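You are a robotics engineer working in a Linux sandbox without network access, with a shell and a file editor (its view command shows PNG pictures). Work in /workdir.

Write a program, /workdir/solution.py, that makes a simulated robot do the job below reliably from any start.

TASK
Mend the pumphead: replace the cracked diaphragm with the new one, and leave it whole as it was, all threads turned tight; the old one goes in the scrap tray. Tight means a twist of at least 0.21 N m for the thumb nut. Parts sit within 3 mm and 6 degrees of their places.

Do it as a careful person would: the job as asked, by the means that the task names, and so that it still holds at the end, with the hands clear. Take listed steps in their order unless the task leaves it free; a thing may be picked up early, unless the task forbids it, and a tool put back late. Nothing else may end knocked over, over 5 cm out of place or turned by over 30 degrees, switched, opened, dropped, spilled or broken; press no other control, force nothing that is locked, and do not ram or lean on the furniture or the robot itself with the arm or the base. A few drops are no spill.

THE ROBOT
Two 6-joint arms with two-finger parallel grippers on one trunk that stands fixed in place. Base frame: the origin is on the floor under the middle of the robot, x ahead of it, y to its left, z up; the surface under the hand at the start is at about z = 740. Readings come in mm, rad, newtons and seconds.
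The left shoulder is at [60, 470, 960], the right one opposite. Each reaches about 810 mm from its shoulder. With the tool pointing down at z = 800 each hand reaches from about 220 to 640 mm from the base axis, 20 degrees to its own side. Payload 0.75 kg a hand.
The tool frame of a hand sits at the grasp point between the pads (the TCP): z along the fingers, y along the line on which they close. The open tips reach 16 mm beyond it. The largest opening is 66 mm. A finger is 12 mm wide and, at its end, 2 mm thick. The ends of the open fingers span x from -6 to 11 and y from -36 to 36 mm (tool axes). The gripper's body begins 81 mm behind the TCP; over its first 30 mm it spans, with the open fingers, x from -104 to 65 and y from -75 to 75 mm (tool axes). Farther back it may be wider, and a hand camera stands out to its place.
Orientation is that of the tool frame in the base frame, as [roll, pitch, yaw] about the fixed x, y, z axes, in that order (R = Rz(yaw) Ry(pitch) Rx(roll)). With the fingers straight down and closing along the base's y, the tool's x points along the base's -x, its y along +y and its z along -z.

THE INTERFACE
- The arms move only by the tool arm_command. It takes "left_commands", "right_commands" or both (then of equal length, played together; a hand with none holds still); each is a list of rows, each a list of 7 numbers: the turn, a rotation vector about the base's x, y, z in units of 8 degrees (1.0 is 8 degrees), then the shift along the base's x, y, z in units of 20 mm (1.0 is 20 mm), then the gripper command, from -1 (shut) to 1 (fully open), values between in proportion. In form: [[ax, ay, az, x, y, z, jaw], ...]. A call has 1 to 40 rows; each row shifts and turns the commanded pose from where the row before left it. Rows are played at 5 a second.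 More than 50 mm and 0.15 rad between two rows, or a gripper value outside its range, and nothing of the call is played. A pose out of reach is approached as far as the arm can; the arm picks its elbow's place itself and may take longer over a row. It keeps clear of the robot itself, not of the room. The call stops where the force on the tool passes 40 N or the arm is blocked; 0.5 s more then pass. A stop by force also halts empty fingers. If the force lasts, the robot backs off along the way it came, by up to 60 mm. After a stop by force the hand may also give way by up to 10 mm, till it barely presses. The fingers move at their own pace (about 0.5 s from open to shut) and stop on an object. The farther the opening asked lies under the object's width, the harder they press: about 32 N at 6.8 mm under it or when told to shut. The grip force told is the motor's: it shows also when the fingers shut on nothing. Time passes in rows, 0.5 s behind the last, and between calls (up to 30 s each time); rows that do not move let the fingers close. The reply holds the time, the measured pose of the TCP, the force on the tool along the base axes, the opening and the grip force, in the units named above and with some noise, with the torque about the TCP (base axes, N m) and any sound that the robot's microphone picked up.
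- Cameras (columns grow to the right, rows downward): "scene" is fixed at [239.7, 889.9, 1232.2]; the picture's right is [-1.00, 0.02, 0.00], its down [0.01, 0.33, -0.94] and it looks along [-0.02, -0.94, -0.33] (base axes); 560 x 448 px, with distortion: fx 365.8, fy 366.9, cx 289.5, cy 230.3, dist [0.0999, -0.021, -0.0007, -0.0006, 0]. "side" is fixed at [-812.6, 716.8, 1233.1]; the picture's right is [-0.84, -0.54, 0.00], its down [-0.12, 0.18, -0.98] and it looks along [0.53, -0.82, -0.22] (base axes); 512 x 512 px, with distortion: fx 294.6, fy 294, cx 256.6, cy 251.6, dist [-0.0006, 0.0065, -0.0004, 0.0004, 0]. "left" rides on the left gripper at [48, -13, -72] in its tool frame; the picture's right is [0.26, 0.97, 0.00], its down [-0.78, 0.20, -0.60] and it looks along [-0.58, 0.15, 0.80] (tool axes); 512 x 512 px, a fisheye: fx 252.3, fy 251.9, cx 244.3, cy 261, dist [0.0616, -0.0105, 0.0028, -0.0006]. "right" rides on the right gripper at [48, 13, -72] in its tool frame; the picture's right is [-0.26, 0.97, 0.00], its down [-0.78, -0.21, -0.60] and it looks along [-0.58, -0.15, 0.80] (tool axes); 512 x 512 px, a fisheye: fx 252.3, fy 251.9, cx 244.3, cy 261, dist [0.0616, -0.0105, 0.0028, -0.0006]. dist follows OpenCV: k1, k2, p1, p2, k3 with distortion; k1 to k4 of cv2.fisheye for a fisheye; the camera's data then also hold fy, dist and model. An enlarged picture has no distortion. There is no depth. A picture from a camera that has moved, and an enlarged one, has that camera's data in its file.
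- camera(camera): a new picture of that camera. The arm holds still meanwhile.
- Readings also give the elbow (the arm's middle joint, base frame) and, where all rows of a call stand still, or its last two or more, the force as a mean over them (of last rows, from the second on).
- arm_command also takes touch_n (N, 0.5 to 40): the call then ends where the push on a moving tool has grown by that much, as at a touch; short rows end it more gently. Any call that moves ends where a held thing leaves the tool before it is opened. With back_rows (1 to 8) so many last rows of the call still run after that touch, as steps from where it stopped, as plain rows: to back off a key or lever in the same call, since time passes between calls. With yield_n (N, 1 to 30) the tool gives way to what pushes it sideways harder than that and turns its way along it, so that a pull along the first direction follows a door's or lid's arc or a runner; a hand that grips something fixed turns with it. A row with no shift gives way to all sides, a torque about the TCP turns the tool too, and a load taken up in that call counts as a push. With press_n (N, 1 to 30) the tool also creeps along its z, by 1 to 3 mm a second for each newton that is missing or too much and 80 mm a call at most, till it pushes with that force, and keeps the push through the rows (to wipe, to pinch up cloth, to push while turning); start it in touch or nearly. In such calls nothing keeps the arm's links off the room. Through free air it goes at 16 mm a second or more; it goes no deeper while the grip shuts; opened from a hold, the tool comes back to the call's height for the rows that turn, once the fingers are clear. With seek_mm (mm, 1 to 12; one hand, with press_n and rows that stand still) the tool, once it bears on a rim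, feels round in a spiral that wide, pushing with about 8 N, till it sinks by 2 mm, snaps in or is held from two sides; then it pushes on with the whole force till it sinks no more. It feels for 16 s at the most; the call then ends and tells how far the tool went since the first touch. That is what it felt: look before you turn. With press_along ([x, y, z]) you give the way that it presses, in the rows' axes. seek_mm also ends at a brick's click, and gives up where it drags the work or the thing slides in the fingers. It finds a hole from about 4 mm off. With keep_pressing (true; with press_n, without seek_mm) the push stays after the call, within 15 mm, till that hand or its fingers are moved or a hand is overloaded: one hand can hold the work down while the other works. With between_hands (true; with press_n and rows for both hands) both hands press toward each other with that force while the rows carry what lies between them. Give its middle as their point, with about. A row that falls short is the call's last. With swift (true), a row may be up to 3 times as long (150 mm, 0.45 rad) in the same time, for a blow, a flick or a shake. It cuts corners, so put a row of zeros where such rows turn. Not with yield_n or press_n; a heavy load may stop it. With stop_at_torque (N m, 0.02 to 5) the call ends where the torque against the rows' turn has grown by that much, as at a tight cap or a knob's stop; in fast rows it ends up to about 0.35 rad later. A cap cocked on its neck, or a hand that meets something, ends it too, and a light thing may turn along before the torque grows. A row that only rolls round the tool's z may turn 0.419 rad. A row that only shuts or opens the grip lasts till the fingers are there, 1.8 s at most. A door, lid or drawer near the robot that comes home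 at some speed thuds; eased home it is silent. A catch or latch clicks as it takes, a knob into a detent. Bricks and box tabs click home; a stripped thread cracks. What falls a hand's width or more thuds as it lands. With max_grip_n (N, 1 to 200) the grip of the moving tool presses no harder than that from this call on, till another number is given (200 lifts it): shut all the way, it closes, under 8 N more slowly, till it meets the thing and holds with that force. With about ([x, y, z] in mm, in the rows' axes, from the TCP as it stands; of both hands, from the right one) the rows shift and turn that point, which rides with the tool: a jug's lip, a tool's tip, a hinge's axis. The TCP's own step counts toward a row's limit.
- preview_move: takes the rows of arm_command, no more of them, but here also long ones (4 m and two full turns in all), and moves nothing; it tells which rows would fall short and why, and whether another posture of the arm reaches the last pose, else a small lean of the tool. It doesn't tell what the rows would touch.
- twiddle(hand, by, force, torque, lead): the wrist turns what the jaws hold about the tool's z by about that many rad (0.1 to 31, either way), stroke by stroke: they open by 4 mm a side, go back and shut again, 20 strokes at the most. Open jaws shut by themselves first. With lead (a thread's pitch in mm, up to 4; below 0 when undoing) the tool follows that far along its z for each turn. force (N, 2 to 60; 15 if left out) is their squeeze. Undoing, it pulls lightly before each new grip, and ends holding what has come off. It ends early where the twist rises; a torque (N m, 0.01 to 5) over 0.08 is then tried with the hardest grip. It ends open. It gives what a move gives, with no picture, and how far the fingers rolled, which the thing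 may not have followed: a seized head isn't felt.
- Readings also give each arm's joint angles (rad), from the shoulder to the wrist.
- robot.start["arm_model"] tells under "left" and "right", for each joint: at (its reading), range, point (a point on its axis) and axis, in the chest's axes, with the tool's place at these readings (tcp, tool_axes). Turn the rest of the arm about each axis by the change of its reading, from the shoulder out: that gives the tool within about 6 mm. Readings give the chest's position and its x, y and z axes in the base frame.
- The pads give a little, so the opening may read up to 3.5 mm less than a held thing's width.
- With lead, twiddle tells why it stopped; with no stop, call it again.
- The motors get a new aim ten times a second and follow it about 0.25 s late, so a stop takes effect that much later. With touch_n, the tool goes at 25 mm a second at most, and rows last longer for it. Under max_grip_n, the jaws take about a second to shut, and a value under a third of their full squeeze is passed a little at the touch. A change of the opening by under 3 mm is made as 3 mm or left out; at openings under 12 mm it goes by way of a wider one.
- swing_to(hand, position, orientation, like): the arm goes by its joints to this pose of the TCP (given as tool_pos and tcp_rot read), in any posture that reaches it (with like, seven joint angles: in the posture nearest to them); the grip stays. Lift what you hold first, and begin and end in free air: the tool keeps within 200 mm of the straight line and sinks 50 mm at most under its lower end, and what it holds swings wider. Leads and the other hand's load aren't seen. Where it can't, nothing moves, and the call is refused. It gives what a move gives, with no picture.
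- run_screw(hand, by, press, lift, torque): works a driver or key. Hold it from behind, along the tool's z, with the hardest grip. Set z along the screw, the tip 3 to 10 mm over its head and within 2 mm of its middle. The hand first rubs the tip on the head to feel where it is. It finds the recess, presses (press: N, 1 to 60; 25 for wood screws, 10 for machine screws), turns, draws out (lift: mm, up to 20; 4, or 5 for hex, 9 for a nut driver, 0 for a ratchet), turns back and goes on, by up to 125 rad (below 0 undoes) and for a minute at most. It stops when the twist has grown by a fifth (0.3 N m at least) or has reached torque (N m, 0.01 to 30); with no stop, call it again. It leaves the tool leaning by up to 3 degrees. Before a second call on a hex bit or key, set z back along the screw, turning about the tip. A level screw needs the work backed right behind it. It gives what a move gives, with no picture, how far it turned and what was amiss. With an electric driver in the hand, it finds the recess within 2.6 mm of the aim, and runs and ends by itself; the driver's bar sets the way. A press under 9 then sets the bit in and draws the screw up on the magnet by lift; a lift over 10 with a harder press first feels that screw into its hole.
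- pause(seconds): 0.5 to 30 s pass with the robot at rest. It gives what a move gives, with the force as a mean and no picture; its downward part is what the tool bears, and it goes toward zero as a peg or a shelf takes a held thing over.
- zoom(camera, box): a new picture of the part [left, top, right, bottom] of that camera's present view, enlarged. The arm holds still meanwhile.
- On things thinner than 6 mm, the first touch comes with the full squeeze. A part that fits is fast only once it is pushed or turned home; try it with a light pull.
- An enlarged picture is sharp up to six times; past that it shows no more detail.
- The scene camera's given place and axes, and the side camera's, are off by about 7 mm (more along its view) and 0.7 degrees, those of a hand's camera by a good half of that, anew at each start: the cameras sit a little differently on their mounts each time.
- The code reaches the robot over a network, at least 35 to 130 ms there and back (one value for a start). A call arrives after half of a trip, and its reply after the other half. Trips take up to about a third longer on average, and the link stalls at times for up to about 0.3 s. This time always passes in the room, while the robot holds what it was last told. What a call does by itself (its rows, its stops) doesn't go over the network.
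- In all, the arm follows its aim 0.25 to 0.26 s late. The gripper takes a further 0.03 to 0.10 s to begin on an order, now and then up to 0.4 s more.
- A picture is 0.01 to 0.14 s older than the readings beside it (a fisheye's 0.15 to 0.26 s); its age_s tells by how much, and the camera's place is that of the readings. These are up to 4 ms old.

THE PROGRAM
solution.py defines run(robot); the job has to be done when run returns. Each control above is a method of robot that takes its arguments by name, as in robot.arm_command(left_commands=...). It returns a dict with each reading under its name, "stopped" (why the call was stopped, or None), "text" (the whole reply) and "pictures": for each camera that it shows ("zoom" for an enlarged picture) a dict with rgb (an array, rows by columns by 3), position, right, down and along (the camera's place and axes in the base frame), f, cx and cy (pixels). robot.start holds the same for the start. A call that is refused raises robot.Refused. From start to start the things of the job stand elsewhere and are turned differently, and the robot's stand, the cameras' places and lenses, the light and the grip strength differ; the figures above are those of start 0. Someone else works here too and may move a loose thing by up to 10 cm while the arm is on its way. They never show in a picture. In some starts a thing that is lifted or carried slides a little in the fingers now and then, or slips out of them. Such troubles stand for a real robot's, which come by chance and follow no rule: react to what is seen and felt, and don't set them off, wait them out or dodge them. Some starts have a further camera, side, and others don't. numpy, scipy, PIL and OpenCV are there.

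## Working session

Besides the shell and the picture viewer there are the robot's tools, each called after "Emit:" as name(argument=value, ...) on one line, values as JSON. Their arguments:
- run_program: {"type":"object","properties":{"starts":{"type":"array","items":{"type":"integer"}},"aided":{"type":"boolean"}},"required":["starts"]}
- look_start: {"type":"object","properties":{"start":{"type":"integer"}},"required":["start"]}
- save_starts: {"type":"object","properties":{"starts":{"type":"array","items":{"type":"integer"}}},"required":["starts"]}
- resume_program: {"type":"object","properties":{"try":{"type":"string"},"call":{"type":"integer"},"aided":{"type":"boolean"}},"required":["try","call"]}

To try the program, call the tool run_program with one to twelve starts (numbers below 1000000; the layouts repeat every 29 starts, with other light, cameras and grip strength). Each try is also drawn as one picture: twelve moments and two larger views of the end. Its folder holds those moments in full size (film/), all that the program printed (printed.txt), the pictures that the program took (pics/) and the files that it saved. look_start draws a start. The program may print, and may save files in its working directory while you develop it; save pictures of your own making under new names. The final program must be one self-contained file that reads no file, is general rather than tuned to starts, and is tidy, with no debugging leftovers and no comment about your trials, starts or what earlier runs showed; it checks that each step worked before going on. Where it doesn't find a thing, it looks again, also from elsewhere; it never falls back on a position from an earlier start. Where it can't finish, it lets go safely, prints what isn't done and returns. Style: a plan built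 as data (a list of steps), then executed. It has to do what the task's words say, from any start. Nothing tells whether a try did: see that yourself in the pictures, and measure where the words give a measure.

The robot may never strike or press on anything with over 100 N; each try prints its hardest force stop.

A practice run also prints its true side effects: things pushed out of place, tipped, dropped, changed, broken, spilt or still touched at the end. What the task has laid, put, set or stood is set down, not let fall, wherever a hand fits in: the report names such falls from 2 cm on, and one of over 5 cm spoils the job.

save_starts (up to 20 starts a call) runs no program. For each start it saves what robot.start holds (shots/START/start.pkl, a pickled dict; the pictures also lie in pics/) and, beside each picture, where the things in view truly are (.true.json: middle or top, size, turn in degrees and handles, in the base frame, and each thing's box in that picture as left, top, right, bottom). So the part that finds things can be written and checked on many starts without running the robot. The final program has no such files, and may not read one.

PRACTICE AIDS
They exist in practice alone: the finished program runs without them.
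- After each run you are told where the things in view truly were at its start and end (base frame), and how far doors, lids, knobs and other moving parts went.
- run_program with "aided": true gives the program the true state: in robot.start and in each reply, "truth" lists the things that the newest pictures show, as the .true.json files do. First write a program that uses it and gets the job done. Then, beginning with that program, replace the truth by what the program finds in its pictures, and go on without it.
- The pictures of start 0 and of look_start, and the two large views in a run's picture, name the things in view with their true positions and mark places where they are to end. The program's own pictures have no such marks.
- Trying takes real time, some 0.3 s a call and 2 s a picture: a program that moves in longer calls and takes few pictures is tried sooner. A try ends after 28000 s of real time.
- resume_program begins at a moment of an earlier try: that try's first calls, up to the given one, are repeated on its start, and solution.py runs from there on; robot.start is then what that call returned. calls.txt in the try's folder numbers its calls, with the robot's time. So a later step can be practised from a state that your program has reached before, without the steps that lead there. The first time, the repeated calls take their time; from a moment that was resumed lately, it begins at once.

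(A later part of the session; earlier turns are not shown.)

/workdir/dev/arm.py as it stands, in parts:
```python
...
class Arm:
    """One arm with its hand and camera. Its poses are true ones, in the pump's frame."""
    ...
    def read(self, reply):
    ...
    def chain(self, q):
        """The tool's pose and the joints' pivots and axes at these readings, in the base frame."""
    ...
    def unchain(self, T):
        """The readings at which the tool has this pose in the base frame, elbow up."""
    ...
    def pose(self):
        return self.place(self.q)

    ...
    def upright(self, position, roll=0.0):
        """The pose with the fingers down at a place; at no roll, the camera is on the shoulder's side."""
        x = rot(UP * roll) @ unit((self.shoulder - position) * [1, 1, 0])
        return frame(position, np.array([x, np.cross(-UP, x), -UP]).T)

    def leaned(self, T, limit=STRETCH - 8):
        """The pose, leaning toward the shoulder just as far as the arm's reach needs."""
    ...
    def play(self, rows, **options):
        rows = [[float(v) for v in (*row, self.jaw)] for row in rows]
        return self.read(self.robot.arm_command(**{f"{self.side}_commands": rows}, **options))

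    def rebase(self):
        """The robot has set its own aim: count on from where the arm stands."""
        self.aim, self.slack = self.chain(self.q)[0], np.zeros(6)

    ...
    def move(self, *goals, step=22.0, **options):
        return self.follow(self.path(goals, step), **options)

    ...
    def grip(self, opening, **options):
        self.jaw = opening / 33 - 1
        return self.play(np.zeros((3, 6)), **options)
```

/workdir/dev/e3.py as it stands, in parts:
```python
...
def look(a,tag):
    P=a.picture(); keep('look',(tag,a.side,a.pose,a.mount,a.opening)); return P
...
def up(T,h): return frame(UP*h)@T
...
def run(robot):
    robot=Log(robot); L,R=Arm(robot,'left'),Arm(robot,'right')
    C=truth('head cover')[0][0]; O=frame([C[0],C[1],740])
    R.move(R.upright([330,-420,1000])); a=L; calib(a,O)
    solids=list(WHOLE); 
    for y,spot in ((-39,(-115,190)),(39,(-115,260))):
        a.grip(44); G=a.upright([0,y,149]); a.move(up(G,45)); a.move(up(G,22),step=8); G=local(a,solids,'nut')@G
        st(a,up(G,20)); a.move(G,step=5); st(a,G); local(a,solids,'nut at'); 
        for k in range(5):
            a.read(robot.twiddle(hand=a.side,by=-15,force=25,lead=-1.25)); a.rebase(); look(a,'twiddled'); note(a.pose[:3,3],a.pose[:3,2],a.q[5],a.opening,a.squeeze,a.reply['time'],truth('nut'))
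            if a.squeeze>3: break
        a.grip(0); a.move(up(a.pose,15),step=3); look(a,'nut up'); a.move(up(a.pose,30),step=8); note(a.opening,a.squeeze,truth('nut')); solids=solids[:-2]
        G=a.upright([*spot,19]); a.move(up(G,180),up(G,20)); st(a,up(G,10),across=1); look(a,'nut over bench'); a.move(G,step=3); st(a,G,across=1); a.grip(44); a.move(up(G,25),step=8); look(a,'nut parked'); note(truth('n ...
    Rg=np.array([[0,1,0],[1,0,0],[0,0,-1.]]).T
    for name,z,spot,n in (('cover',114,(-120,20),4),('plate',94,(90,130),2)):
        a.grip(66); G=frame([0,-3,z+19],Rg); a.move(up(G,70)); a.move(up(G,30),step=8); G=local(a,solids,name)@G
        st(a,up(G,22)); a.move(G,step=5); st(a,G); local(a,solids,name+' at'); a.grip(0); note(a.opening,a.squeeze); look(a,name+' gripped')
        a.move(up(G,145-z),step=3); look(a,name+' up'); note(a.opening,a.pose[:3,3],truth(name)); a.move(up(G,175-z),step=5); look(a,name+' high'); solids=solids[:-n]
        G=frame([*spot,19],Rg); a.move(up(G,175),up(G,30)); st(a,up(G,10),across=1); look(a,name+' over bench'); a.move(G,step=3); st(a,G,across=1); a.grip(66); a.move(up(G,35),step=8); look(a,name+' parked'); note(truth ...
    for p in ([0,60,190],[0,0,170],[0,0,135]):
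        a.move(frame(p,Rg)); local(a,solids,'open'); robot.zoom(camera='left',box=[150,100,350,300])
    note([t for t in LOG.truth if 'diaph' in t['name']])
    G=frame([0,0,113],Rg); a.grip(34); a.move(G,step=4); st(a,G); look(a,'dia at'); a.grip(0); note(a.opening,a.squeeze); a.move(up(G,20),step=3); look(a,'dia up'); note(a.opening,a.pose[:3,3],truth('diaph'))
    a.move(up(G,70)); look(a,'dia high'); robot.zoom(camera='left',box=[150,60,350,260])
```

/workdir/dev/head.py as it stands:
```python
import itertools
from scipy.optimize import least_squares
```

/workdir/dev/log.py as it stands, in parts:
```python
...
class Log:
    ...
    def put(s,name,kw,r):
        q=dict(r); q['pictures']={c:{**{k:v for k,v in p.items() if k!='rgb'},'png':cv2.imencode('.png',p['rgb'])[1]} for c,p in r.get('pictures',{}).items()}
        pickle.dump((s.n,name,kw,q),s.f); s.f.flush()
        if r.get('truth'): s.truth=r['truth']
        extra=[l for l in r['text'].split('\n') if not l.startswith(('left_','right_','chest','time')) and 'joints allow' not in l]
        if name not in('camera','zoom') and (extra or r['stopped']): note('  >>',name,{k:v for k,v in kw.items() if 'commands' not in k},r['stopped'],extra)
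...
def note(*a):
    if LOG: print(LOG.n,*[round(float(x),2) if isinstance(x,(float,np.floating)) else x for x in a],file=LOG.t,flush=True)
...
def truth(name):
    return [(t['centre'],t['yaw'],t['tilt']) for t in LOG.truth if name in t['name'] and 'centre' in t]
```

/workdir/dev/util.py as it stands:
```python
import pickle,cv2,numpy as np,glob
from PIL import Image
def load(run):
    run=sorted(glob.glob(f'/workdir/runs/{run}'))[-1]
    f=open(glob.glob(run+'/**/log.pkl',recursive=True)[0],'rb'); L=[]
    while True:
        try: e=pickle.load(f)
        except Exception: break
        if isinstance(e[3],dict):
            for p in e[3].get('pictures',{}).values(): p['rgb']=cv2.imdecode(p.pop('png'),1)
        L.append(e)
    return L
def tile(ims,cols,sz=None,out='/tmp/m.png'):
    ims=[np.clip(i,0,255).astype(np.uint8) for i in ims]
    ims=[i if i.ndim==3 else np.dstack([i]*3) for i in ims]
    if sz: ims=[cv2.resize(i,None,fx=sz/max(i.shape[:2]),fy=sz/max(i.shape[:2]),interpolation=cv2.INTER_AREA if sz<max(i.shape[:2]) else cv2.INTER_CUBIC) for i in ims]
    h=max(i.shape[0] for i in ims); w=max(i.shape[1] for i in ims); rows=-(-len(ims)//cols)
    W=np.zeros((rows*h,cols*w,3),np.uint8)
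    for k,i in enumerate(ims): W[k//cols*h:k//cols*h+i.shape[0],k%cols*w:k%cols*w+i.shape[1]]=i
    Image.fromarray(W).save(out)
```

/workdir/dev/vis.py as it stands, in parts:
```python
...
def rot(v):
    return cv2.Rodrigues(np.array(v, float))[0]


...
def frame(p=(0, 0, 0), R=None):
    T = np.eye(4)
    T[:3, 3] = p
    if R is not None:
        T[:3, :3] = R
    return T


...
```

```bash
cd /workdir/dev; sed -i "s/l.startswith(('left_','right_','chest','time'))/l.startswith(('left_','right_','chest','time','stops so far','stopped'))/" log.py; cat > t20.py <<'E'
from util import *
L=load('008*')
for e in L:
    if e[0] in (35,37,39,78,80,82) and isinstance(e[3],dict): print(e[0],e[1],e[2] if e[1]=='twiddle' else '');print('\n'.join(l for l in e[3]['text'].split('\n') if not l.startswith(('right','chest'))))
ims=[e[3]['pictures']['left']['rgb'] for e in L if e[1]=='camera' and e[0] in(20,36,38,40,79,81)]
tile(ims,3,512)
E
python3 t20.py; sed -n 30,42p ../runs/008_start2/calls.txt | cut -c1-200
```

```text
35 arm_command 
time: 48.2
left_tool_pos: [385.4, -15.7, 890.0]
left_tcp_rot: [3.093, -0.023, 2.115]
left_contact_force: [-5.4, 9.1, -2.1]
left_wrist_torque: [-0.14, 0.0, 0.02]
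left_grip_width: 44.0
left_finger_force: 0.0
left_joint angles: [0.997, 1.058, 0.0, 0.398, -0.049, 1.707, -0.037]
left_elbow: [218.0, 226.1, 1055.1]
left joints allow a turn about the tool's z of: [2.967, -2.967]
37 twiddle {'hand': 'left', 'by': -15, 'force': 25, 'lead': -1.25}
time: 112.2
left_tool_pos: [385.1, -16.3, 888.7]
left_tcp_rot: [-3.093, 0.025, -1.109]
left_contact_force: [5.3, -7.5, 0.7]
left_mean force: [3.6, -5.17, 0.4]
left_wrist_torque: [0.08, 0.13, -0.01]
left_grip_width: 45.1
left_finger_force: 0.1
left_joint angles: [0.998, 1.052, 0.0, 0.415, -0.052, 1.693, 3.025]
left_elbow: [217.0, 225.9, 1056.7]
fingers rolled: -3.944
strokes: 6
39 twiddle {'hand': 'left', 'by': -15, 'force': 25, 'lead': -1.25}
time: 141.9
left_tool_pos: [385.9, -17.4, 889.0]
left_tcp_rot: [-3.101, 0.033, -1.253]
left_contact_force: [6.4, -10.2, 0.2]
left_wrist_torque: [0.17, 0.01, -0.02]
left_grip_width: 28.2
left_finger_force: 23.0
left_joint angles: [0.997, 1.091, 0.0, 0.337, -0.047, 1.735, 2.878]
left_elbow: [218.8, 222.9, 1046.0]
fingers rolled: -0.593
strokes: 3
stopped: the arm has no room for the strokes
78 arm_command 
time: 199.5
left_tool_pos: [385.0, 61.7, 885.6]
left_tcp_rot: [3.102, -0.032, 2.185]
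left_contact_force: [-1.9, 0.4, 5.4]
left_wrist_torque: [-0.03, 0.24, -0.01]
left_grip_width: 44.0
left_finger_force: 0.5
left_joint angles: [0.915, 0.686, 0.0, 1.119, -0.042, 1.368, -0.033]
left_elbow: [204.1, 283.0, 1155.0]
left joints allow a turn about the tool's z of: [2.967, -2.967]
stops so far: 1, the hardest at 40 N
80 twiddle {'hand': 'left', 'by': -15, 'force': 25, 'lead': -1.25}
time: 261.1
left_tool_pos: [383.4, 64.7, 885.8]
left_tcp_rot: [-3.105, 0.044, -1.003]
left_contact_force: [1.9, -2.4, 1.1]
left_mean force: [0.61, -1.07, 0.2]
left_wrist_torque: [0.01, 0.07, 0.02]
left_grip_width: 44.4
left_finger_force: 0.0
left_joint angles: [0.913, 0.681, 0.0, 1.129, -0.04, 1.372, 3.058]
left_elbow: [204.0, 284.0, 1156.0]
stops so far: 1, the hardest at 40 N
fingers rolled: -3.665
strokes: 7
82 twiddle {'hand': 'left', 'by': -15, 'force': 25, 'lead': -1.25}
time: 286.5
left_tool_pos: [383.6, 65.6, 886.1]
left_tcp_rot: [-3.124, 0.052, -1.187]
left_contact_force: [-0.1, -0.2, 0.0]
left_wrist_torque: [-0.1, -0.1, -0.05]
left_grip_width: 29.1
left_finger_force: 22.5
left_joint angles: [0.908, 0.681, 0.0, 1.126, -0.031, 1.381, 2.868]
left_elbow: [205.1, 284.9, 1154.8]
stops so far: 1, the hardest at 40 N
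fingers rolled: -0.052
strokes: 3
stopped: the arm has no room for the strokes
30 43.2 s arm_command
31 44.3 s arm_command
32 45.3 s arm_command
33 46.3 s arm_command
34 47.2 s arm_command
35 48.2 s arm_command
36 48.3 s camera
37 112.2 s twiddle
38 112.2 s camera
39 141.9 s twiddle
40 141.9 s camera
41 143.2 s arm_command
42 145.1 s arm_command
```

View /tmp/m.png

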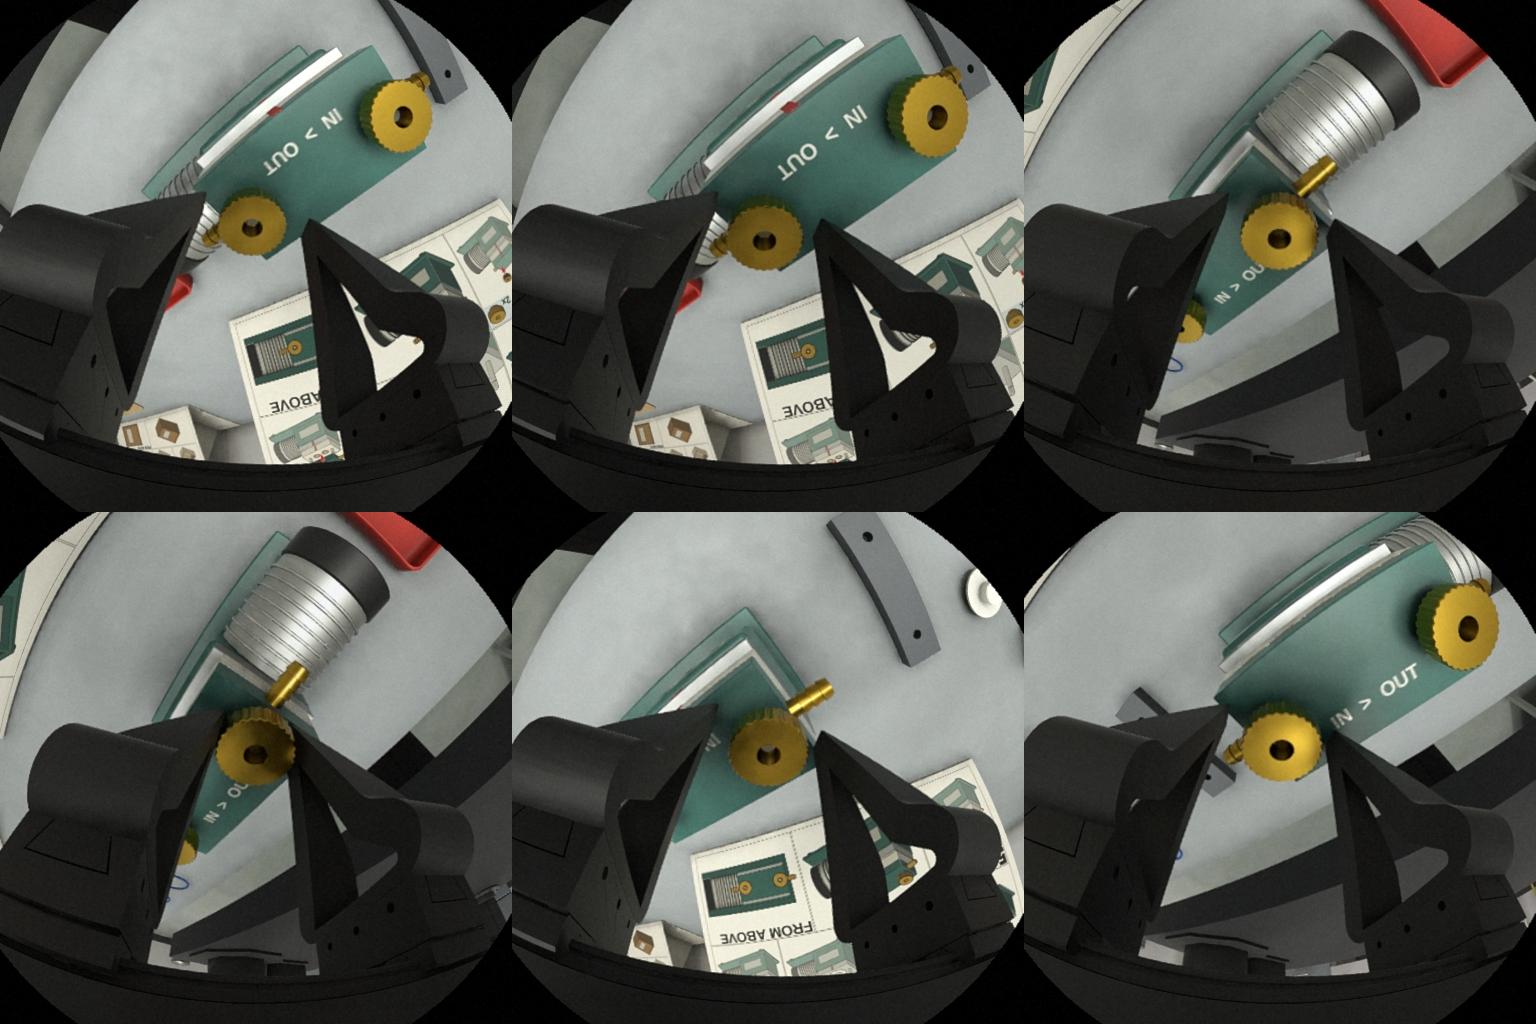

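```bash
cd /workdir/dev; cat >> arm.py <<'E'

    def roll_to(self, angle, pace=0.36, **options):
        """Turn only the wrist's last joint, to this reading."""
        by = angle - self.unchain(self.aim)[5]
        count = int(abs(by) / pace) + 1
        turn = self.chain(self.unchain(self.aim))[2][5] * by
        reply = self.play([np.r_[turn / count / np.radians(8), 0, 0, 0]] * count, **options)
        self.aim = frame(self.aim[:3, 3], rot(turn) @ self.aim[:3, :3])
        self.slack[5] = np.sign(by)
        if reply["stopped"]:
            self.rebase()
        return not reply["stopped"]
E
python3 - <<'E'
s=open('e3.py').read()
a=s.index("        for k in range(5):\n            a.read(robot.twiddle"); b=s.index("        a.grip(0); a.move(up(a.pose,15)")
s=s[:a]+'''        zs=[]
        for k in range(12):
            a.grip(40); a.roll_to(-2.8); a.grip(0); note('grip',a.pose[:3,3],a.opening,a.squeeze,a.reply['left_contact_force'],a.reply['left_wrist_torque']); a.roll_to(2.8); look(a,'stroke')
            t=min(truth('nut'),key=lambda t:abs(t[0][1]-C[1]-y)); zs.append(t[0][2]); note('stroke',k,a.pose[:3,3],a.q[5],a.opening,a.squeeze,a.reply['left_contact_force'],a.reply['left_wrist_torque'],a.reply['time'],t)
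            if k>2 and zs[-1]<=zs[-3]: break
'''+s[b:]
s=s.replace("a.grip(0); a.move(up(a.pose,15),step=3); look(a,'nut up'); a.move(up(a.pose,30),step=8)","a.move(up(a.pose,12),step=3); look(a,'nut up'); a.move(a.leaned(up(a.pose,30)),step=8)")
s=s.replace("a.move(up(G,45)); a.move(up(G,22),step=8)","a.move(a.leaned(up(G,45))); a.move(up(G,22),step=8)")
open('e4.py','w').write(s)
E
cat log.py head.py vis.py model2.py arm.py e4.py > ../solution.py
```

```text
(no output)
```

Emit:
run_program(starts=[2], aided=true)

```text
start 2: the program ran to its end; ended at 318 s after 223 calls; force stops 4, the hardest at 49 N; side effects: none; picture: runs/009_start2/film.png
truly, at the start (base frame, mm): new diaphragm middle [425.0, 283.0, 752.0], turned -121.0 degrees; valve plate middle [382.0, 20.0, 844.0], turned -90.0 degrees; head cover middle [382.0, 20.0, 862.0], turned -90.0 degrees; thumb nut middle [382.0, 59.0, 878.0], turned -90.0 degrees; thumb nut middle [382.0, -19.0, 878.0], turned -90.0 degrees; scrap tray top [392.0, -215.0, 744.0], turned 90.0 degrees; spare pump middle [382.0, -20.0, 810.0], turned -90.0 degrees; spares block middle [382.0, 190.0, 748.0], turned -90.0 degrees; scrap tray middle [392.0, -215.0, 752.0], turned -90.0 degrees; blue plug middle [403.0, 349.0, 746.0], turned 90.0 degrees; blue lead middle [309.0, 373.0, 743.0]; blue plug middle [403.0, 396.0, 746.0], turned 90.0 degrees; leaflet middle [670.0, -2.0, 873.0], turned -101.0 degrees; cold pack middle [352.0, -390.0, 748.0], turned -95.0 degrees; blue plug middle [403.0, 444.0, 746.0], turned 90.0 degrees; sample case middle [462.0, -390.0, 749.0], turned -86.0 degrees
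truly, at the end (base frame, mm): new diaphragm middle [425.0, 283.0, 752.0], turned -121.0 degrees; valve plate middle [374.0, 21.0, 844.0], turned -95.0 degrees; head cover middle [374.0, 21.0, 862.0], turned -95.0 degrees; thumb nut middle [378.0, 60.0, 886.0], turned 84.0 degrees; thumb nut middle [371.0, -17.0, 879.0], turned -50.0 degrees; scrap tray top [392.0, -215.0, 744.0], turned 90.0 degrees; spare pump middle [371.0, -18.0, 810.0], turned -95.0 degrees; spares block middle [382.0, 190.0, 748.0], turned -90.0 degrees; cold pack middle [352.0, -390.0, 748.0], turned -95.0 degrees; brown mailer left inner wall middle [369.0, -506.0, 741.0], turned to 0.0 degrees (shut 90.0, open 0.0); leaflet middle [670.0, -2.0, 873.0], turned -101.0 degrees; scrap tray middle [392.0, -215.0, 752.0], turned -90.0 degrees; brown mailer left wall top middle [369.0, -540.0, 741.0], turned to 0.0 degrees (shut 90.0, open 0.0); sample case middle [462.0, -390.0, 749.0], turned -86.0 degrees; brown mailer left outer wall middle [369.0, -575.0, 741.0], turned to -0.0 degrees (shut 90.0, open 0.0); brown mailer left front ear middle [280.0, -584.0, 741.0], turned to -0.0 degrees (shut 90.0, open 0.0)
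truly, parts that move: brown mailer left inner wall turns from 90 (shut) to 0 (open) degrees: 0 at the start, 0 to 0 on the way, 0 at the end; brown mailer left wall top turns from 90 (shut) to 0 (open) degrees: 0 at the start, 0 to 0 on the way, 0 at the end; brown mailer left outer wall turns from 90 (shut) to 0 (open) degrees: -0 at the start, -0 to -0 on the way, -0 at the end; brown mailer left front ear turns from 90 (shut) to 0 (open) degrees: -0 at the start, -0 to -0 on the way, -0 at the end; brown mailer left back ear turns from 90 (shut) to 0 (open) degrees: 0 at the start, 0 to 0 on the way, 0 at the end
```

```bash
cd /workdir; cat runs/009_start2/notes.txt | cut -c1-330 | head -90
```

```text
4 calib left 0.96 0.86 [  5.64  14.9  -13.55   2.99  -0.79  -2.99]
7 calib left 0.94 0.86 [ 0.46  2.27  0.66 -0.07  0.49 -0.04]
10 calib left 0.84 0.86 [ 2.09  0.11  0.83 -0.03 -0.56  0.03]
13 calib left 0.95 0.83 [-0.32 -0.28  0.72  0.11  0.39  0.05]
16 calib left 0.9 0.85 [ 0.37 -0.05  0.31 -0.15 -0.39 -0.05]
16 [-0.76 -4.15 -6.9   0.34 -0.31  0.1 ] [-0.    0.09 -0.1   2.25 -1.14  1.85]
20 local nut 0.82 398 [-1.37  3.32 -2.93  0.11  0.14 -0.24]
25 settle True 5 [ -1.     1.45 -10.01] [-0.43  0.09  0.06] [-0.    0.41  0.29]
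34 settle False 8 [-0.    1.18 -1.13] [ 0.82 -0.39 -1.08] [ 0.31  0.12 -0.1 ]
35 local nut at 0.63 293 [ 0.48  0.24  0.47 -0.07 -0.2  -0.04]
38 grip [ -2.22 -46.45 147.13] 25.8 33.3 [10.9, -20.7, 1.6] [0.07, 0.06, 0.25]
39   >> arm_command {} stopped in row 8 (left hand): the held thing left the tool; the commanded pose is now the measured one []
40 stroke 0 [-29.95 -58.66 143.16] -0.22 0.0 18.7 [-2.9, 5.6, -0.2] [-0.03, 0.06, -0.02] 55.2 ([372.0, -19.0, 879.0], -63.0, 0)
42   >> arm_command {} None ['left hand out of reach, approached as far as the arm can: row 6 (row 6: the arm is stretched; short by 2.0 mm and 0.192 rad)']
43 grip [-32.13 -57.56 147.38] 0.0 22.2 [-3.9, 5.7, 0.6] [-0.12, 0.02, -0.03]
44   >> arm_command {} None ['left hand out of reach, approached as far as the arm can: row 12 (row 12: the arm is stretched; short by 2.0 mm and 0.052 rad)']
45 stroke 1 [-32.41 -53.79 139.55] 2.18 0.0 22.7 [1.4, -2.2, -0.1] [0.16, 0.0, -0.01] 63.0 ([372.0, -19.0, 879.0], -40.0, 0)
47   >> arm_command {} None ['left hand out of reach, approached as far as the arm can: row 16 (row 16: joint 6 at its end (1 is at the shoulder); short by 2.0 mm and 0.367 rad)']
48 grip [-33.01 -53.96 145.61] 0.0 22.4 [-1.9, 3.5, 1.8] [-0.14, -0.02, -0.01]
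50 stroke 2 [-34.47 -56.16 148.21] 2.54 0.0 22.6 [-1.5, 2.1, 0.7] [-0.12, -0.08, 0.01] 73.7 ([372.0, -19.0, 879.0], -25.0, 0)
53 grip [-35.51 -55.55 136.97] 0.0 25.6 [3.7, -6.5, 0.9] [0.05, 0.14, 0.03]
55 stroke 3 [-35.16 -55.28 140.93] 2.54 0.0 26.1 [1.5, -3.4, -1.0] [0.1, 0.06, 0.01] 84.1 ([372.0, -19.0, 879.0], -53.0, 0)
56   >> arm_command {} None ['left hand out of reach, approached as far as the arm can: row 3 (row 3: the arm is stretched; short by 19.0 mm and 0.017 rad)']
58 0.0 25.7 [([381.0, 58.0, 878.0], -96.0, 0), ([372.0, -19.0, 879.0], -53.0, 0)]
61 settle True 2 [ -5.29   3.54 -21.79] [ 0.92 -0.15  0.96] [ 0.14 -0.07 -0.14]
64 settle True 1 [-2.62  2.94 -0.74] [-0.92  0.32  0.91] [-0.03 -0.13  0.06]
67 [([381.0, 58.0, 878.0], -96.0, 0), ([372.0, -19.0, 879.0], -53.0, 0)] [267. 210. 759.]
72 local nut 0.17 72 [-0.58  0.29 -0.6   0.03 -0.09 -0.01]
76 settle True 4 [-1.04 -1.71  2.26] [-0.35 -0.01 -0.33] [0.55 0.31 0.09]
77 settle True 0 [ 0.35  0.13 -0.6 ] [ 0.35  0.13 -0.6 ] [-0.19  0.13 -0.04]
78 local nut at 0.21 86 [-0.48  0.1  -0.53  0.07 -0.07 -0.01]
81 grip [  2.34  36.44 147.42] 27.9 33.5 [9.4, -11.6, 1.7] [-0.06, 0.15, 0.07]
83 stroke 0 [ -0.11  33.64 147.47] 2.79 27.7 32.8 [7.4, -10.6, 0.4] [0.05, 0.01, -0.02] 122.7 ([381.0, 58.0, 880.0], -138.0, 0)
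86 grip [  0.82  36.62 147.1 ] 28.2 33.0 [6.0, -6.9, 1.9] [-0.13, 0.09, 0.07]
88 stroke 1 [ -1.12  35.62 147.64] 2.79 28.2 32.8 [3.4, -6.6, 1.3] [0.13, 0.08, -0.03] 132.9 ([381.0, 58.0, 881.0], 179.0, 0)
91 grip [  1.81  36.44 147.17] 28.1 32.7 [6.3, -9.4, 1.6] [0.0, 0.03, 0.03]
93 stroke 2 [ -0.42  34.04 147.65] 2.79 27.9 32.5 [6.2, -9.1, 2.0] [0.08, 0.12, -0.04] 143.2 ([380.0, 58.0, 882.0], 105.0, 0)
96 grip [  2.65  35.55 147.14] 27.7 33.2 [8.6, -12.3, 3.5] [0.07, 0.05, 0.09]
98 stroke 3 [ -0.73  32.95 147.45] 2.79 27.0 33.1 [8.9, -12.0, -0.1] [0.02, 0.18, -0.06] 153.5 ([380.0, 58.0, 883.0], 24.0, 0)
101 grip [ -0.09  37.1  147.18] 27.5 32.6 [3.1, -4.1, 1.1] [-0.41, 0.35, 0.02]
103 stroke 4 [ -1.46  36.71 147.38] 2.79 26.7 33.2 [3.4, -4.8, 4.3] [-0.04, 0.09, -0.01] 164.5 ([380.0, 58.0, 884.0], -25.0, 0)
106 grip [  0.72  36.92 147.1 ] 27.5 32.8 [7.3, -9.9, 2.4] [-0.02, 0.11, 0.12]
108 stroke 5 [ -1.44  35.92 147.01] 2.79 27.2 33.0 [6.3, -9.8, 4.1] [0.11, 0.26, -0.06] 174.9 ([380.0, 59.0, 885.0], -107.0, 0)
111 grip [  1.83  36.24 147.11] 26.9 33.5 [8.4, -10.2, 2.8] [0.0, 0.14, 0.08]
113 stroke 6 [ -1.33  35.52 147.23] 2.79 26.0 32.5 [5.6, -7.4, 6.6] [0.05, 0.17, 0.02] 185.2 ([380.0, 59.0, 886.0], -174.0, 0)
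116 grip [  2.55  36.14 147.23] 26.4 32.4 [7.1, -8.9, 1.9] [-0.04, 0.12, 0.11]
118 stroke 7 [ -1.03  34.24 147.35] 2.8 25.8 33.2 [6.8, -9.6, 0.9] [0.07, 0.15, 0.02] 195.4 ([379.0, 59.0, 886.0], 129.0, 2)
121 grip [  0.92  36.92 147.09] 26.4 32.8 [5.8, -6.3, 2.5] [0.07, -0.03, 0.02]
122   >> arm_command {} stopped in row 13 (left hand): the held thing left the tool; the commanded pose is now the measured one []
123 stroke 8 [-21.34  26.14 148.97] 1.47 0.0 25.6 [-2.7, 3.9, -1.9] [-0.1, -0.1, 0.02] 205.5 ([382.0, 59.0, 886.0], 83.0, 0)
126 0.0 26.0 [([382.0, 59.0, 886.0], 83.0, 0), ([373.0, -19.0, 879.0], -53.0, 0)]
132 settle True 5 [  4.74  -2.48 -19.07] [ 0.34  0.04 -0.18] [0.21 0.26 0.25]
138 settle True 4 [-4.66  3.21 -0.08] [ 0.13 -0.26 -0.32] [0.07 0.36 0.1 ]
141 [([382.0, 59.0, 886.0], 83.0, 0), ([373.0, -19.0, 879.0], -53.0, 0)] [267. 280. 759.]
146 local cover 0.11 38 [-0.27 -0.26 -0.24  0.02 -0.01 -0.02]
150 settle True 4 [ 4.42 -6.9  -2.93] [-0.26  0.31  0.69] [-0.31 -0.25  0.01]
153   >> arm_command {} stopped in row 2 (left hand): the force on the tool passed its limit at 42 N (the readings are from after the stop); the commanded pose is now the measured one []
153 settle False 2 [  0.05   0.07 -14.31] [ -0.19   0.58 -14.39] [1.35 0.72 1.06]
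154 local cover at 0.07 22 [-0.22  1.09  0.13 -0.05  0.01 -0.03]
155 0.0 26.0
158 0.0 [  0.21  -3.56 161.85] [([378.0, 19.0, 862.0], -96.0, 0)]
164 settle True 3 [  2.21  -4.48 -25.16] [-0.12  0.19 -0.99] [-0.24 -0.03  0.21]
168 settle True 2 [ 0.83 -1.75  0.85] [ 0.22  0.06 -0.89] [ 0.02 -0.01 -0.01]
171 [([378.0, 19.0, 862.0], -96.0, 0)] [262.  40. 759.]
176 local plate 0.1 27 [ 0.08  0.01 -0.29  0.    0.02  0.01]
184 settle False 8 [ 0.98  0.49 -6.64] [-0.19 -0.28  0.85] [-0.46 -0.84  0.03]
186   >> arm_command {} stopped in row 2 (left hand): the force on the tool passed its limit at 42 N (the readings are from after the stop); the commanded pose is now the measured one []
186 settle False 1 [  0.22   0.15 -17.97] [  0.1    1.44 -18.23] [1.26 0.56 1.7 ]
187 local plate at 0.1 27 [ 0.02 -0.15  0.25 -0.02  0.03 -0.08]
188 56.3 32.4
191 56.3 [ -5.94  -4.44 131.5 ] [([376.0, 21.0, 844.0], -96.0, 0)]
192   >> arm_command {} stopped in row 9 (left hand): the held thing left the tool; the commanded pose is now the measured one []
197 settle True 3 [  2.48  -4.68 -17.82] [-0.93  0.13 -0.62] [-0.15 -0.13  0.18]
200 settle True 1 [ 1.93 -0.99  1.4 ] [ 0.24 -0.02  0.98] [0.11 0.05 0.06]
203 [([374.0, 21.0, 844.0], -95.0, 0)] [472. 150. 759.]
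206 local open 0.22 54 [-2.08 -0.16 -0.14  0.01 -0.01 -0.02]
209 local open 0.08 16 [-2.54 -0.53  0.53  0.02 -0.08  0.03]
212 local open 0.01 1 [-0.19  0.    0.03 -0.   -0.01 -0.  ]
213 [{'name': 'new diaphragm', 'centre': [425.0, 283.0, 752.0], 'size': [48.0, 48.0, 25.0], 'yaw': -121.0, 'tilt': 0, 'foot_top_z': [740.0, 765.0]}]
215   >> arm_command {} stopped in row 7 (left hand): the force on the tool passed its limit at 49 N (the readings are from after the stop); the commanded pose is now the measured one []
216   >> arm_command {} stopped in row 2 (left hand): the force on the tool passed its limit at 44 N (the readings are from after the stop); the commanded pose is now the measured one []
216 settle False 1 [  4.16   3.82 -34.29] [  3.52   4.42 -34.27] [1.67 0.99 1.05]
218 0.0 25.4
220 0.0 [ -3.16  -4.51 146.97] [([425.0, 283.0, 752.0], -121.0, 0)]
```

```bash
cd /workdir/dev; cat > t20.py <<'E'
from util import *
L=load('009*')
for e in L:
    if (e[0] in range(33,41) or e[0] in range(77,99)) and isinstance(e[3],dict) and e[1]=='arm_command':
        r=e[3]; print(e[0],len(e[2]['left_commands']),r['time'],r['left_tool_pos'],r['left_joint angles'],r['left_grip_width'],r['left_contact_force'],r['left_wrist_torque'])
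ims=[e[3]['pictures']['left']['rgb'][130:330,150:350] for e in L if e[1]=='camera' and e[0] in(78,83,88,93,98,108,113,118)]
tile(ims,4,400)
E
python3 t20.py
```

```text
33 2 46.0 [384.1, -14.8, 885.6] [0.995, 1.023, 0.0, 0.483, -0.037, 1.653, -0.037] 43.9 [6.9, -11.1, 8.7] [0.18, 0.01, -0.03]
34 2 47.0 [383.4, -13.1, 885.4] [0.993, 1.028, 0.0, 0.475, -0.037, 1.669, -0.038] 44.0 [-6.3, 10.1, 1.3] [-0.14, -0.13, -0.05]
36 3 48.4 [384.4, -12.2, 885.2] [0.993, 1.023, 0.0, 0.482, -0.04, 1.663, -0.037] 39.8 [2.8, -4.3, 8.5] [0.03, 0.22, 0.03]
37 8 51.0 [389.7, -17.8, 885.3] [0.998, 1.11, 0.0, 0.312, -0.066, 1.735, -2.759] 41.1 [10.9, -16.9, 3.9] [-0.04, 0.12, 0.41]
38 3 52.4 [383.3, -24.1, 885.5] [1.012, 1.107, 0.0, 0.318, -0.061, 1.724, -2.777] 25.8 [10.9, -20.7, 1.6] [0.07, 0.06, 0.25]
39 16 55.2 [355.6, -36.0, 881.3] [1.049, 1.054, 0.0, 0.435, -0.017, 1.667, -0.22] 0.0 [-2.9, 5.6, -0.2] [-0.03, 0.06, -0.02]
77 6 114.0 [384.2, 62.1, 887.8] [0.915, 0.681, 0.0, 1.121, -0.044, 1.372, -0.028] 43.5 [-0.4, 1.3, 2.8] [0.09, 0.05, -0.01]
79 3 115.4 [383.4, 61.9, 885.7] [0.918, 0.684, 0.0, 1.122, -0.044, 1.37, -0.024] 39.6 [2.1, -2.9, 1.9] [0.12, 0.08, 0.01]
80 8 117.5 [391.7, 63.6, 886.0] [0.915, 0.668, 0.0, 1.15, -0.075, 1.319, -2.775] 39.6 [8.1, -7.6, 6.2] [-0.12, 0.02, 0.12]
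81 3 118.9 [387.8, 59.4, 886.2] [0.925, 0.667, 0.0, 1.152, -0.073, 1.312, -2.78] 27.9 [9.4, -11.6, 1.7] [-0.06, 0.15, 0.07]
82 16 122.7 [385.3, 56.6, 886.1] [0.925, 0.665, 0.0, 1.155, -0.056, 1.307, 2.787] 27.7 [7.4, -10.6, 0.4] [0.05, 0.01, -0.02]
84 3 123.9 [386.1, 59.1, 886.1] [0.922, 0.663, 0.0, 1.157, -0.056, 1.311, 2.805] 39.4 [6.7, -8.5, 4.6] [-0.06, 0.06, 0.05]
85 16 127.8 [390.6, 62.9, 886.0] [0.916, 0.667, 0.0, 1.152, -0.073, 1.318, -2.775] 39.8 [7.6, -9.3, 5.5] [-0.11, 0.15, 0.11]
86 3 129.1 [386.3, 59.6, 885.9] [0.925, 0.665, 0.0, 1.155, -0.072, 1.314, -2.784] 28.2 [6.0, -6.9, 1.9] [-0.13, 0.09, 0.07]
87 16 132.9 [384.3, 58.6, 886.3] [0.923, 0.66, 0.0, 1.162, -0.054, 1.309, 2.789] 28.2 [3.4, -6.6, 1.3] [0.13, 0.08, -0.03]
89 3 134.4 [384.7, 59.7, 886.1] [0.922, 0.66, 0.0, 1.164, -0.056, 1.309, 2.801] 40.1 [4.8, -5.4, 5.6] [0.0, 0.14, 0.03]
90 16 138.1 [393.1, 63.5, 886.2] [0.911, 0.67, 0.0, 1.147, -0.073, 1.318, -2.773] 40.1 [7.4, -6.2, 5.5] [-0.29, -0.05, 0.13]
91 3 139.5 [387.3, 59.4, 886.0] [0.925, 0.668, 0.0, 1.147, -0.073, 1.319, -2.782] 28.1 [6.3, -9.4, 1.6] [0.0, 0.03, 0.03]
92 16 143.2 [385.0, 57.0, 886.3] [0.925, 0.665, 0.0, 1.155, -0.056, 1.307, 2.789] 27.9 [6.2, -9.1, 2.0] [0.08, 0.12, -0.04]
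94 3 144.7 [385.3, 58.9, 886.0] [0.922, 0.663, 0.0, 1.157, -0.056, 1.312, 2.801] 39.8 [4.0, -5.1, 3.4] [-0.1, 0.02, 0.03]
95 16 148.4 [392.6, 63.6, 886.3] [0.915, 0.668, 0.0, 1.148, -0.079, 1.319, -2.768] 40.0 [9.4, -9.5, 5.2] [-0.03, 0.05, 0.1]
96 3 149.8 [388.1, 58.5, 885.9] [0.925, 0.668, 0.0, 1.15, -0.073, 1.311, -2.784] 27.7 [8.6, -12.3, 3.5] [0.07, 0.05, 0.09]
97 16 153.5 [384.7, 55.9, 886.1] [0.927, 0.665, 0.0, 1.154, -0.058, 1.304, 2.793] 27.0 [8.9, -12.0, -0.1] [0.02, 0.18, -0.06]
```

View /tmp/m.png

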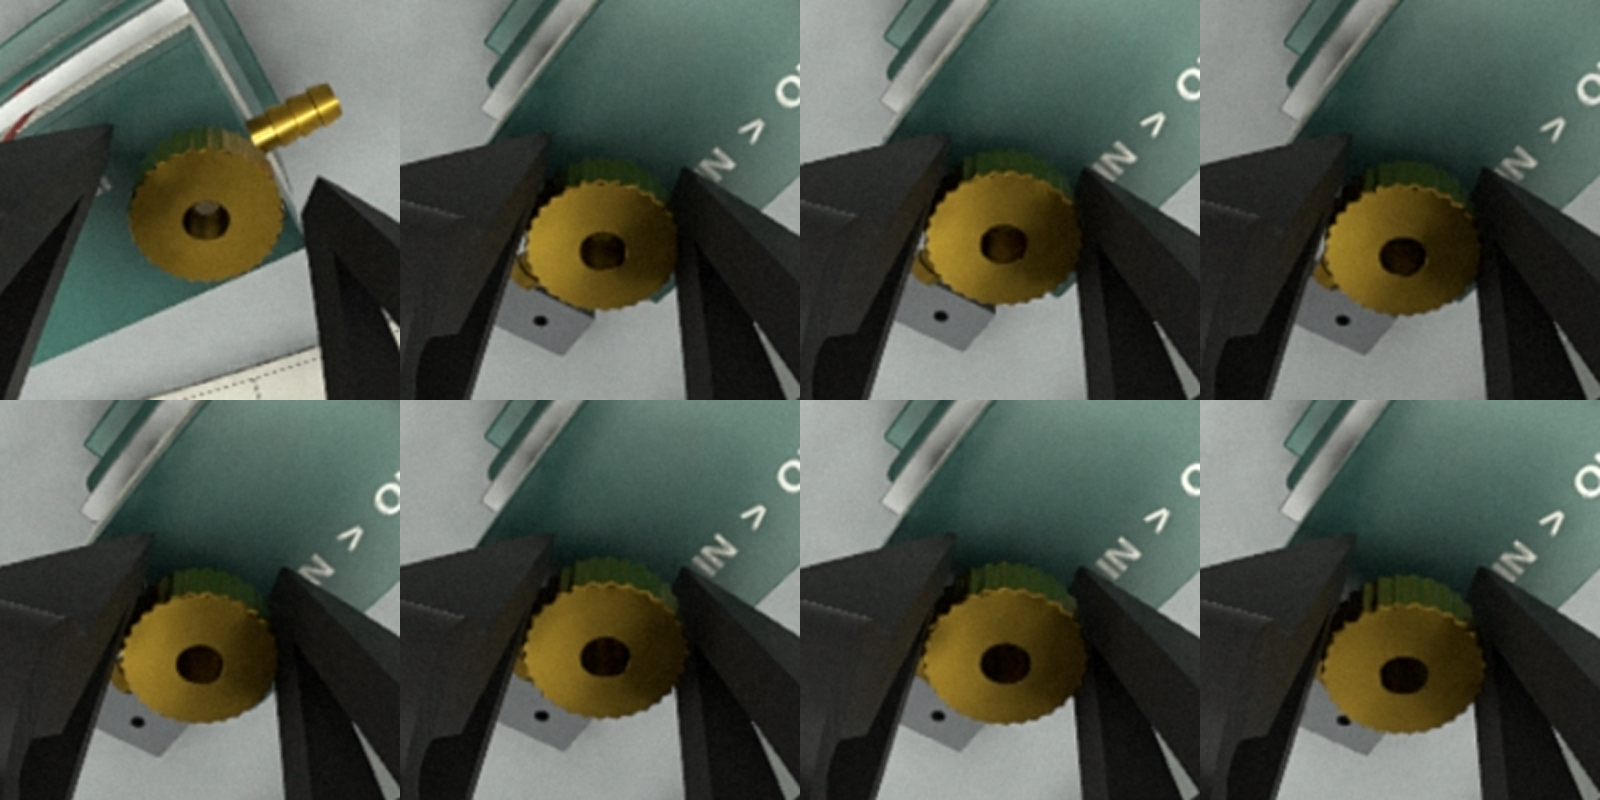

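```bash
cd /workdir/dev; cat > e5.py <<'E'
def show(a,tag):
    r=a.reply; s=a.side
    note(tag,r['time'],r[s+'_tool_pos'],'lag mm',a.chain(a.q)[0][:3,3]-a.aim[:3,3],'dq',(a.q-a.unchain(a.aim))*1e3,'F',r[s+'_contact_force'],r[s+'_wrist_torque'])
def run(robot):
    robot=Log(robot); a=Arm(robot,'left')
    for ang in (0,-2.8,0,2.8,0): a.roll_to(ang); show(a,f'roll {ang}')
    T=a.upright([380,60,960]); a.read(robot.swing_to(hand='left',position=list(T[:3,3]),orientation=list(Rotation.from_matrix(T[:3,:3]).as_euler('xyz')))); a.aim=T; show(a,'swing')
    for k in range(2): a.read(robot.pause(seconds=2)); show(a,'pause')
    for ang in (-1.4,-2.8,-1.4,0,1.4,2.8,0): a.roll_to(ang); show(a,f'roll {ang}')
    for d in ([0,0,-20],[0,0,20],[20,0,0],[-20,0,0],[0,20,0],[0,-20,0]):
        a.play([np.r_[0,0,0,d]/80]*4); a.aim=frame(d)@a.aim; show(a,f'move {d}')
        for t in (0.5,1,3): a.read(robot.pause(seconds=t)); show(a,'  pause')
        a.grip(40 if a.jaw==1 else 66); show(a,'  grip')
E
cat log.py head.py vis.py model2.py arm.py e5.py > ../solution.py
```

```text
(no output)
```

Emit:
run_program(starts=[2], aided=true)

```text
start 2: the program ran to its end; ended at 80 s after 45 calls; force stops 0; side effects: none; picture: runs/010_start2/film.png
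truly, at the start (base frame, mm): new diaphragm middle [425.0, 283.0, 752.0], turned -121.0 degrees; valve plate middle [382.0, 20.0, 844.0], turned -90.0 degrees; head cover middle [382.0, 20.0, 862.0], turned -90.0 degrees; thumb nut middle [382.0, 59.0, 878.0], turned -90.0 degrees; thumb nut middle [382.0, -19.0, 878.0], turned -90.0 degrees; scrap tray top [392.0, -215.0, 744.0], turned 90.0 degrees; spare pump middle [382.0, -20.0, 810.0], turned -90.0 degrees; spares block middle [382.0, 190.0, 748.0], turned -90.0 degrees; scrap tray middle [392.0, -215.0, 752.0], turned -90.0 degrees; blue plug middle [403.0, 349.0, 746.0], turned 90.0 degrees; blue lead middle [309.0, 373.0, 743.0]; blue plug middle [403.0, 396.0, 746.0], turned 90.0 degrees; leaflet middle [670.0, -2.0, 873.0], turned -101.0 degrees; cold pack middle [352.0, -390.0, 748.0], turned -95.0 degrees; blue plug middle [403.0, 444.0, 746.0], turned 90.0 degrees; sample case middle [462.0, -390.0, 749.0], turned -86.0 degrees
truly, at the end (base frame, mm): new diaphragm middle [425.0, 283.0, 752.0], turned -121.0 degrees; valve plate middle [382.0, 20.0, 844.0], turned -90.0 degrees; head cover middle [382.0, 20.0, 862.0], turned -90.0 degrees; thumb nut middle [382.0, 59.0, 878.0], turned -90.0 degrees; thumb nut middle [382.0, -19.0, 878.0], turned -90.0 degrees; scrap tray top [392.0, -215.0, 744.0], turned 90.0 degrees; spare pump middle [382.0, -20.0, 810.0], turned -90.0 degrees; spares block middle [382.0, 190.0, 748.0], turned -90.0 degrees; scrap tray middle [392.0, -215.0, 752.0], turned -90.0 degrees; leaflet middle [670.0, -2.0, 873.0], turned -101.0 degrees; blue plug middle [403.0, 349.0, 746.0], turned 90.0 degrees; blue lead middle [309.0, 373.0, 743.0]; blue plug middle [403.0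, 396.0, 746.0], turned 90.0 degrees; cold pack middle [352.0, -390.0, 748.0], turned -95.0 degrees; sample case middle [462.0, -390.0, 749.0], turned -86.0 degrees; blue plug middle [403.0, 444.0, 746.0], turned 90.0 degrees
```

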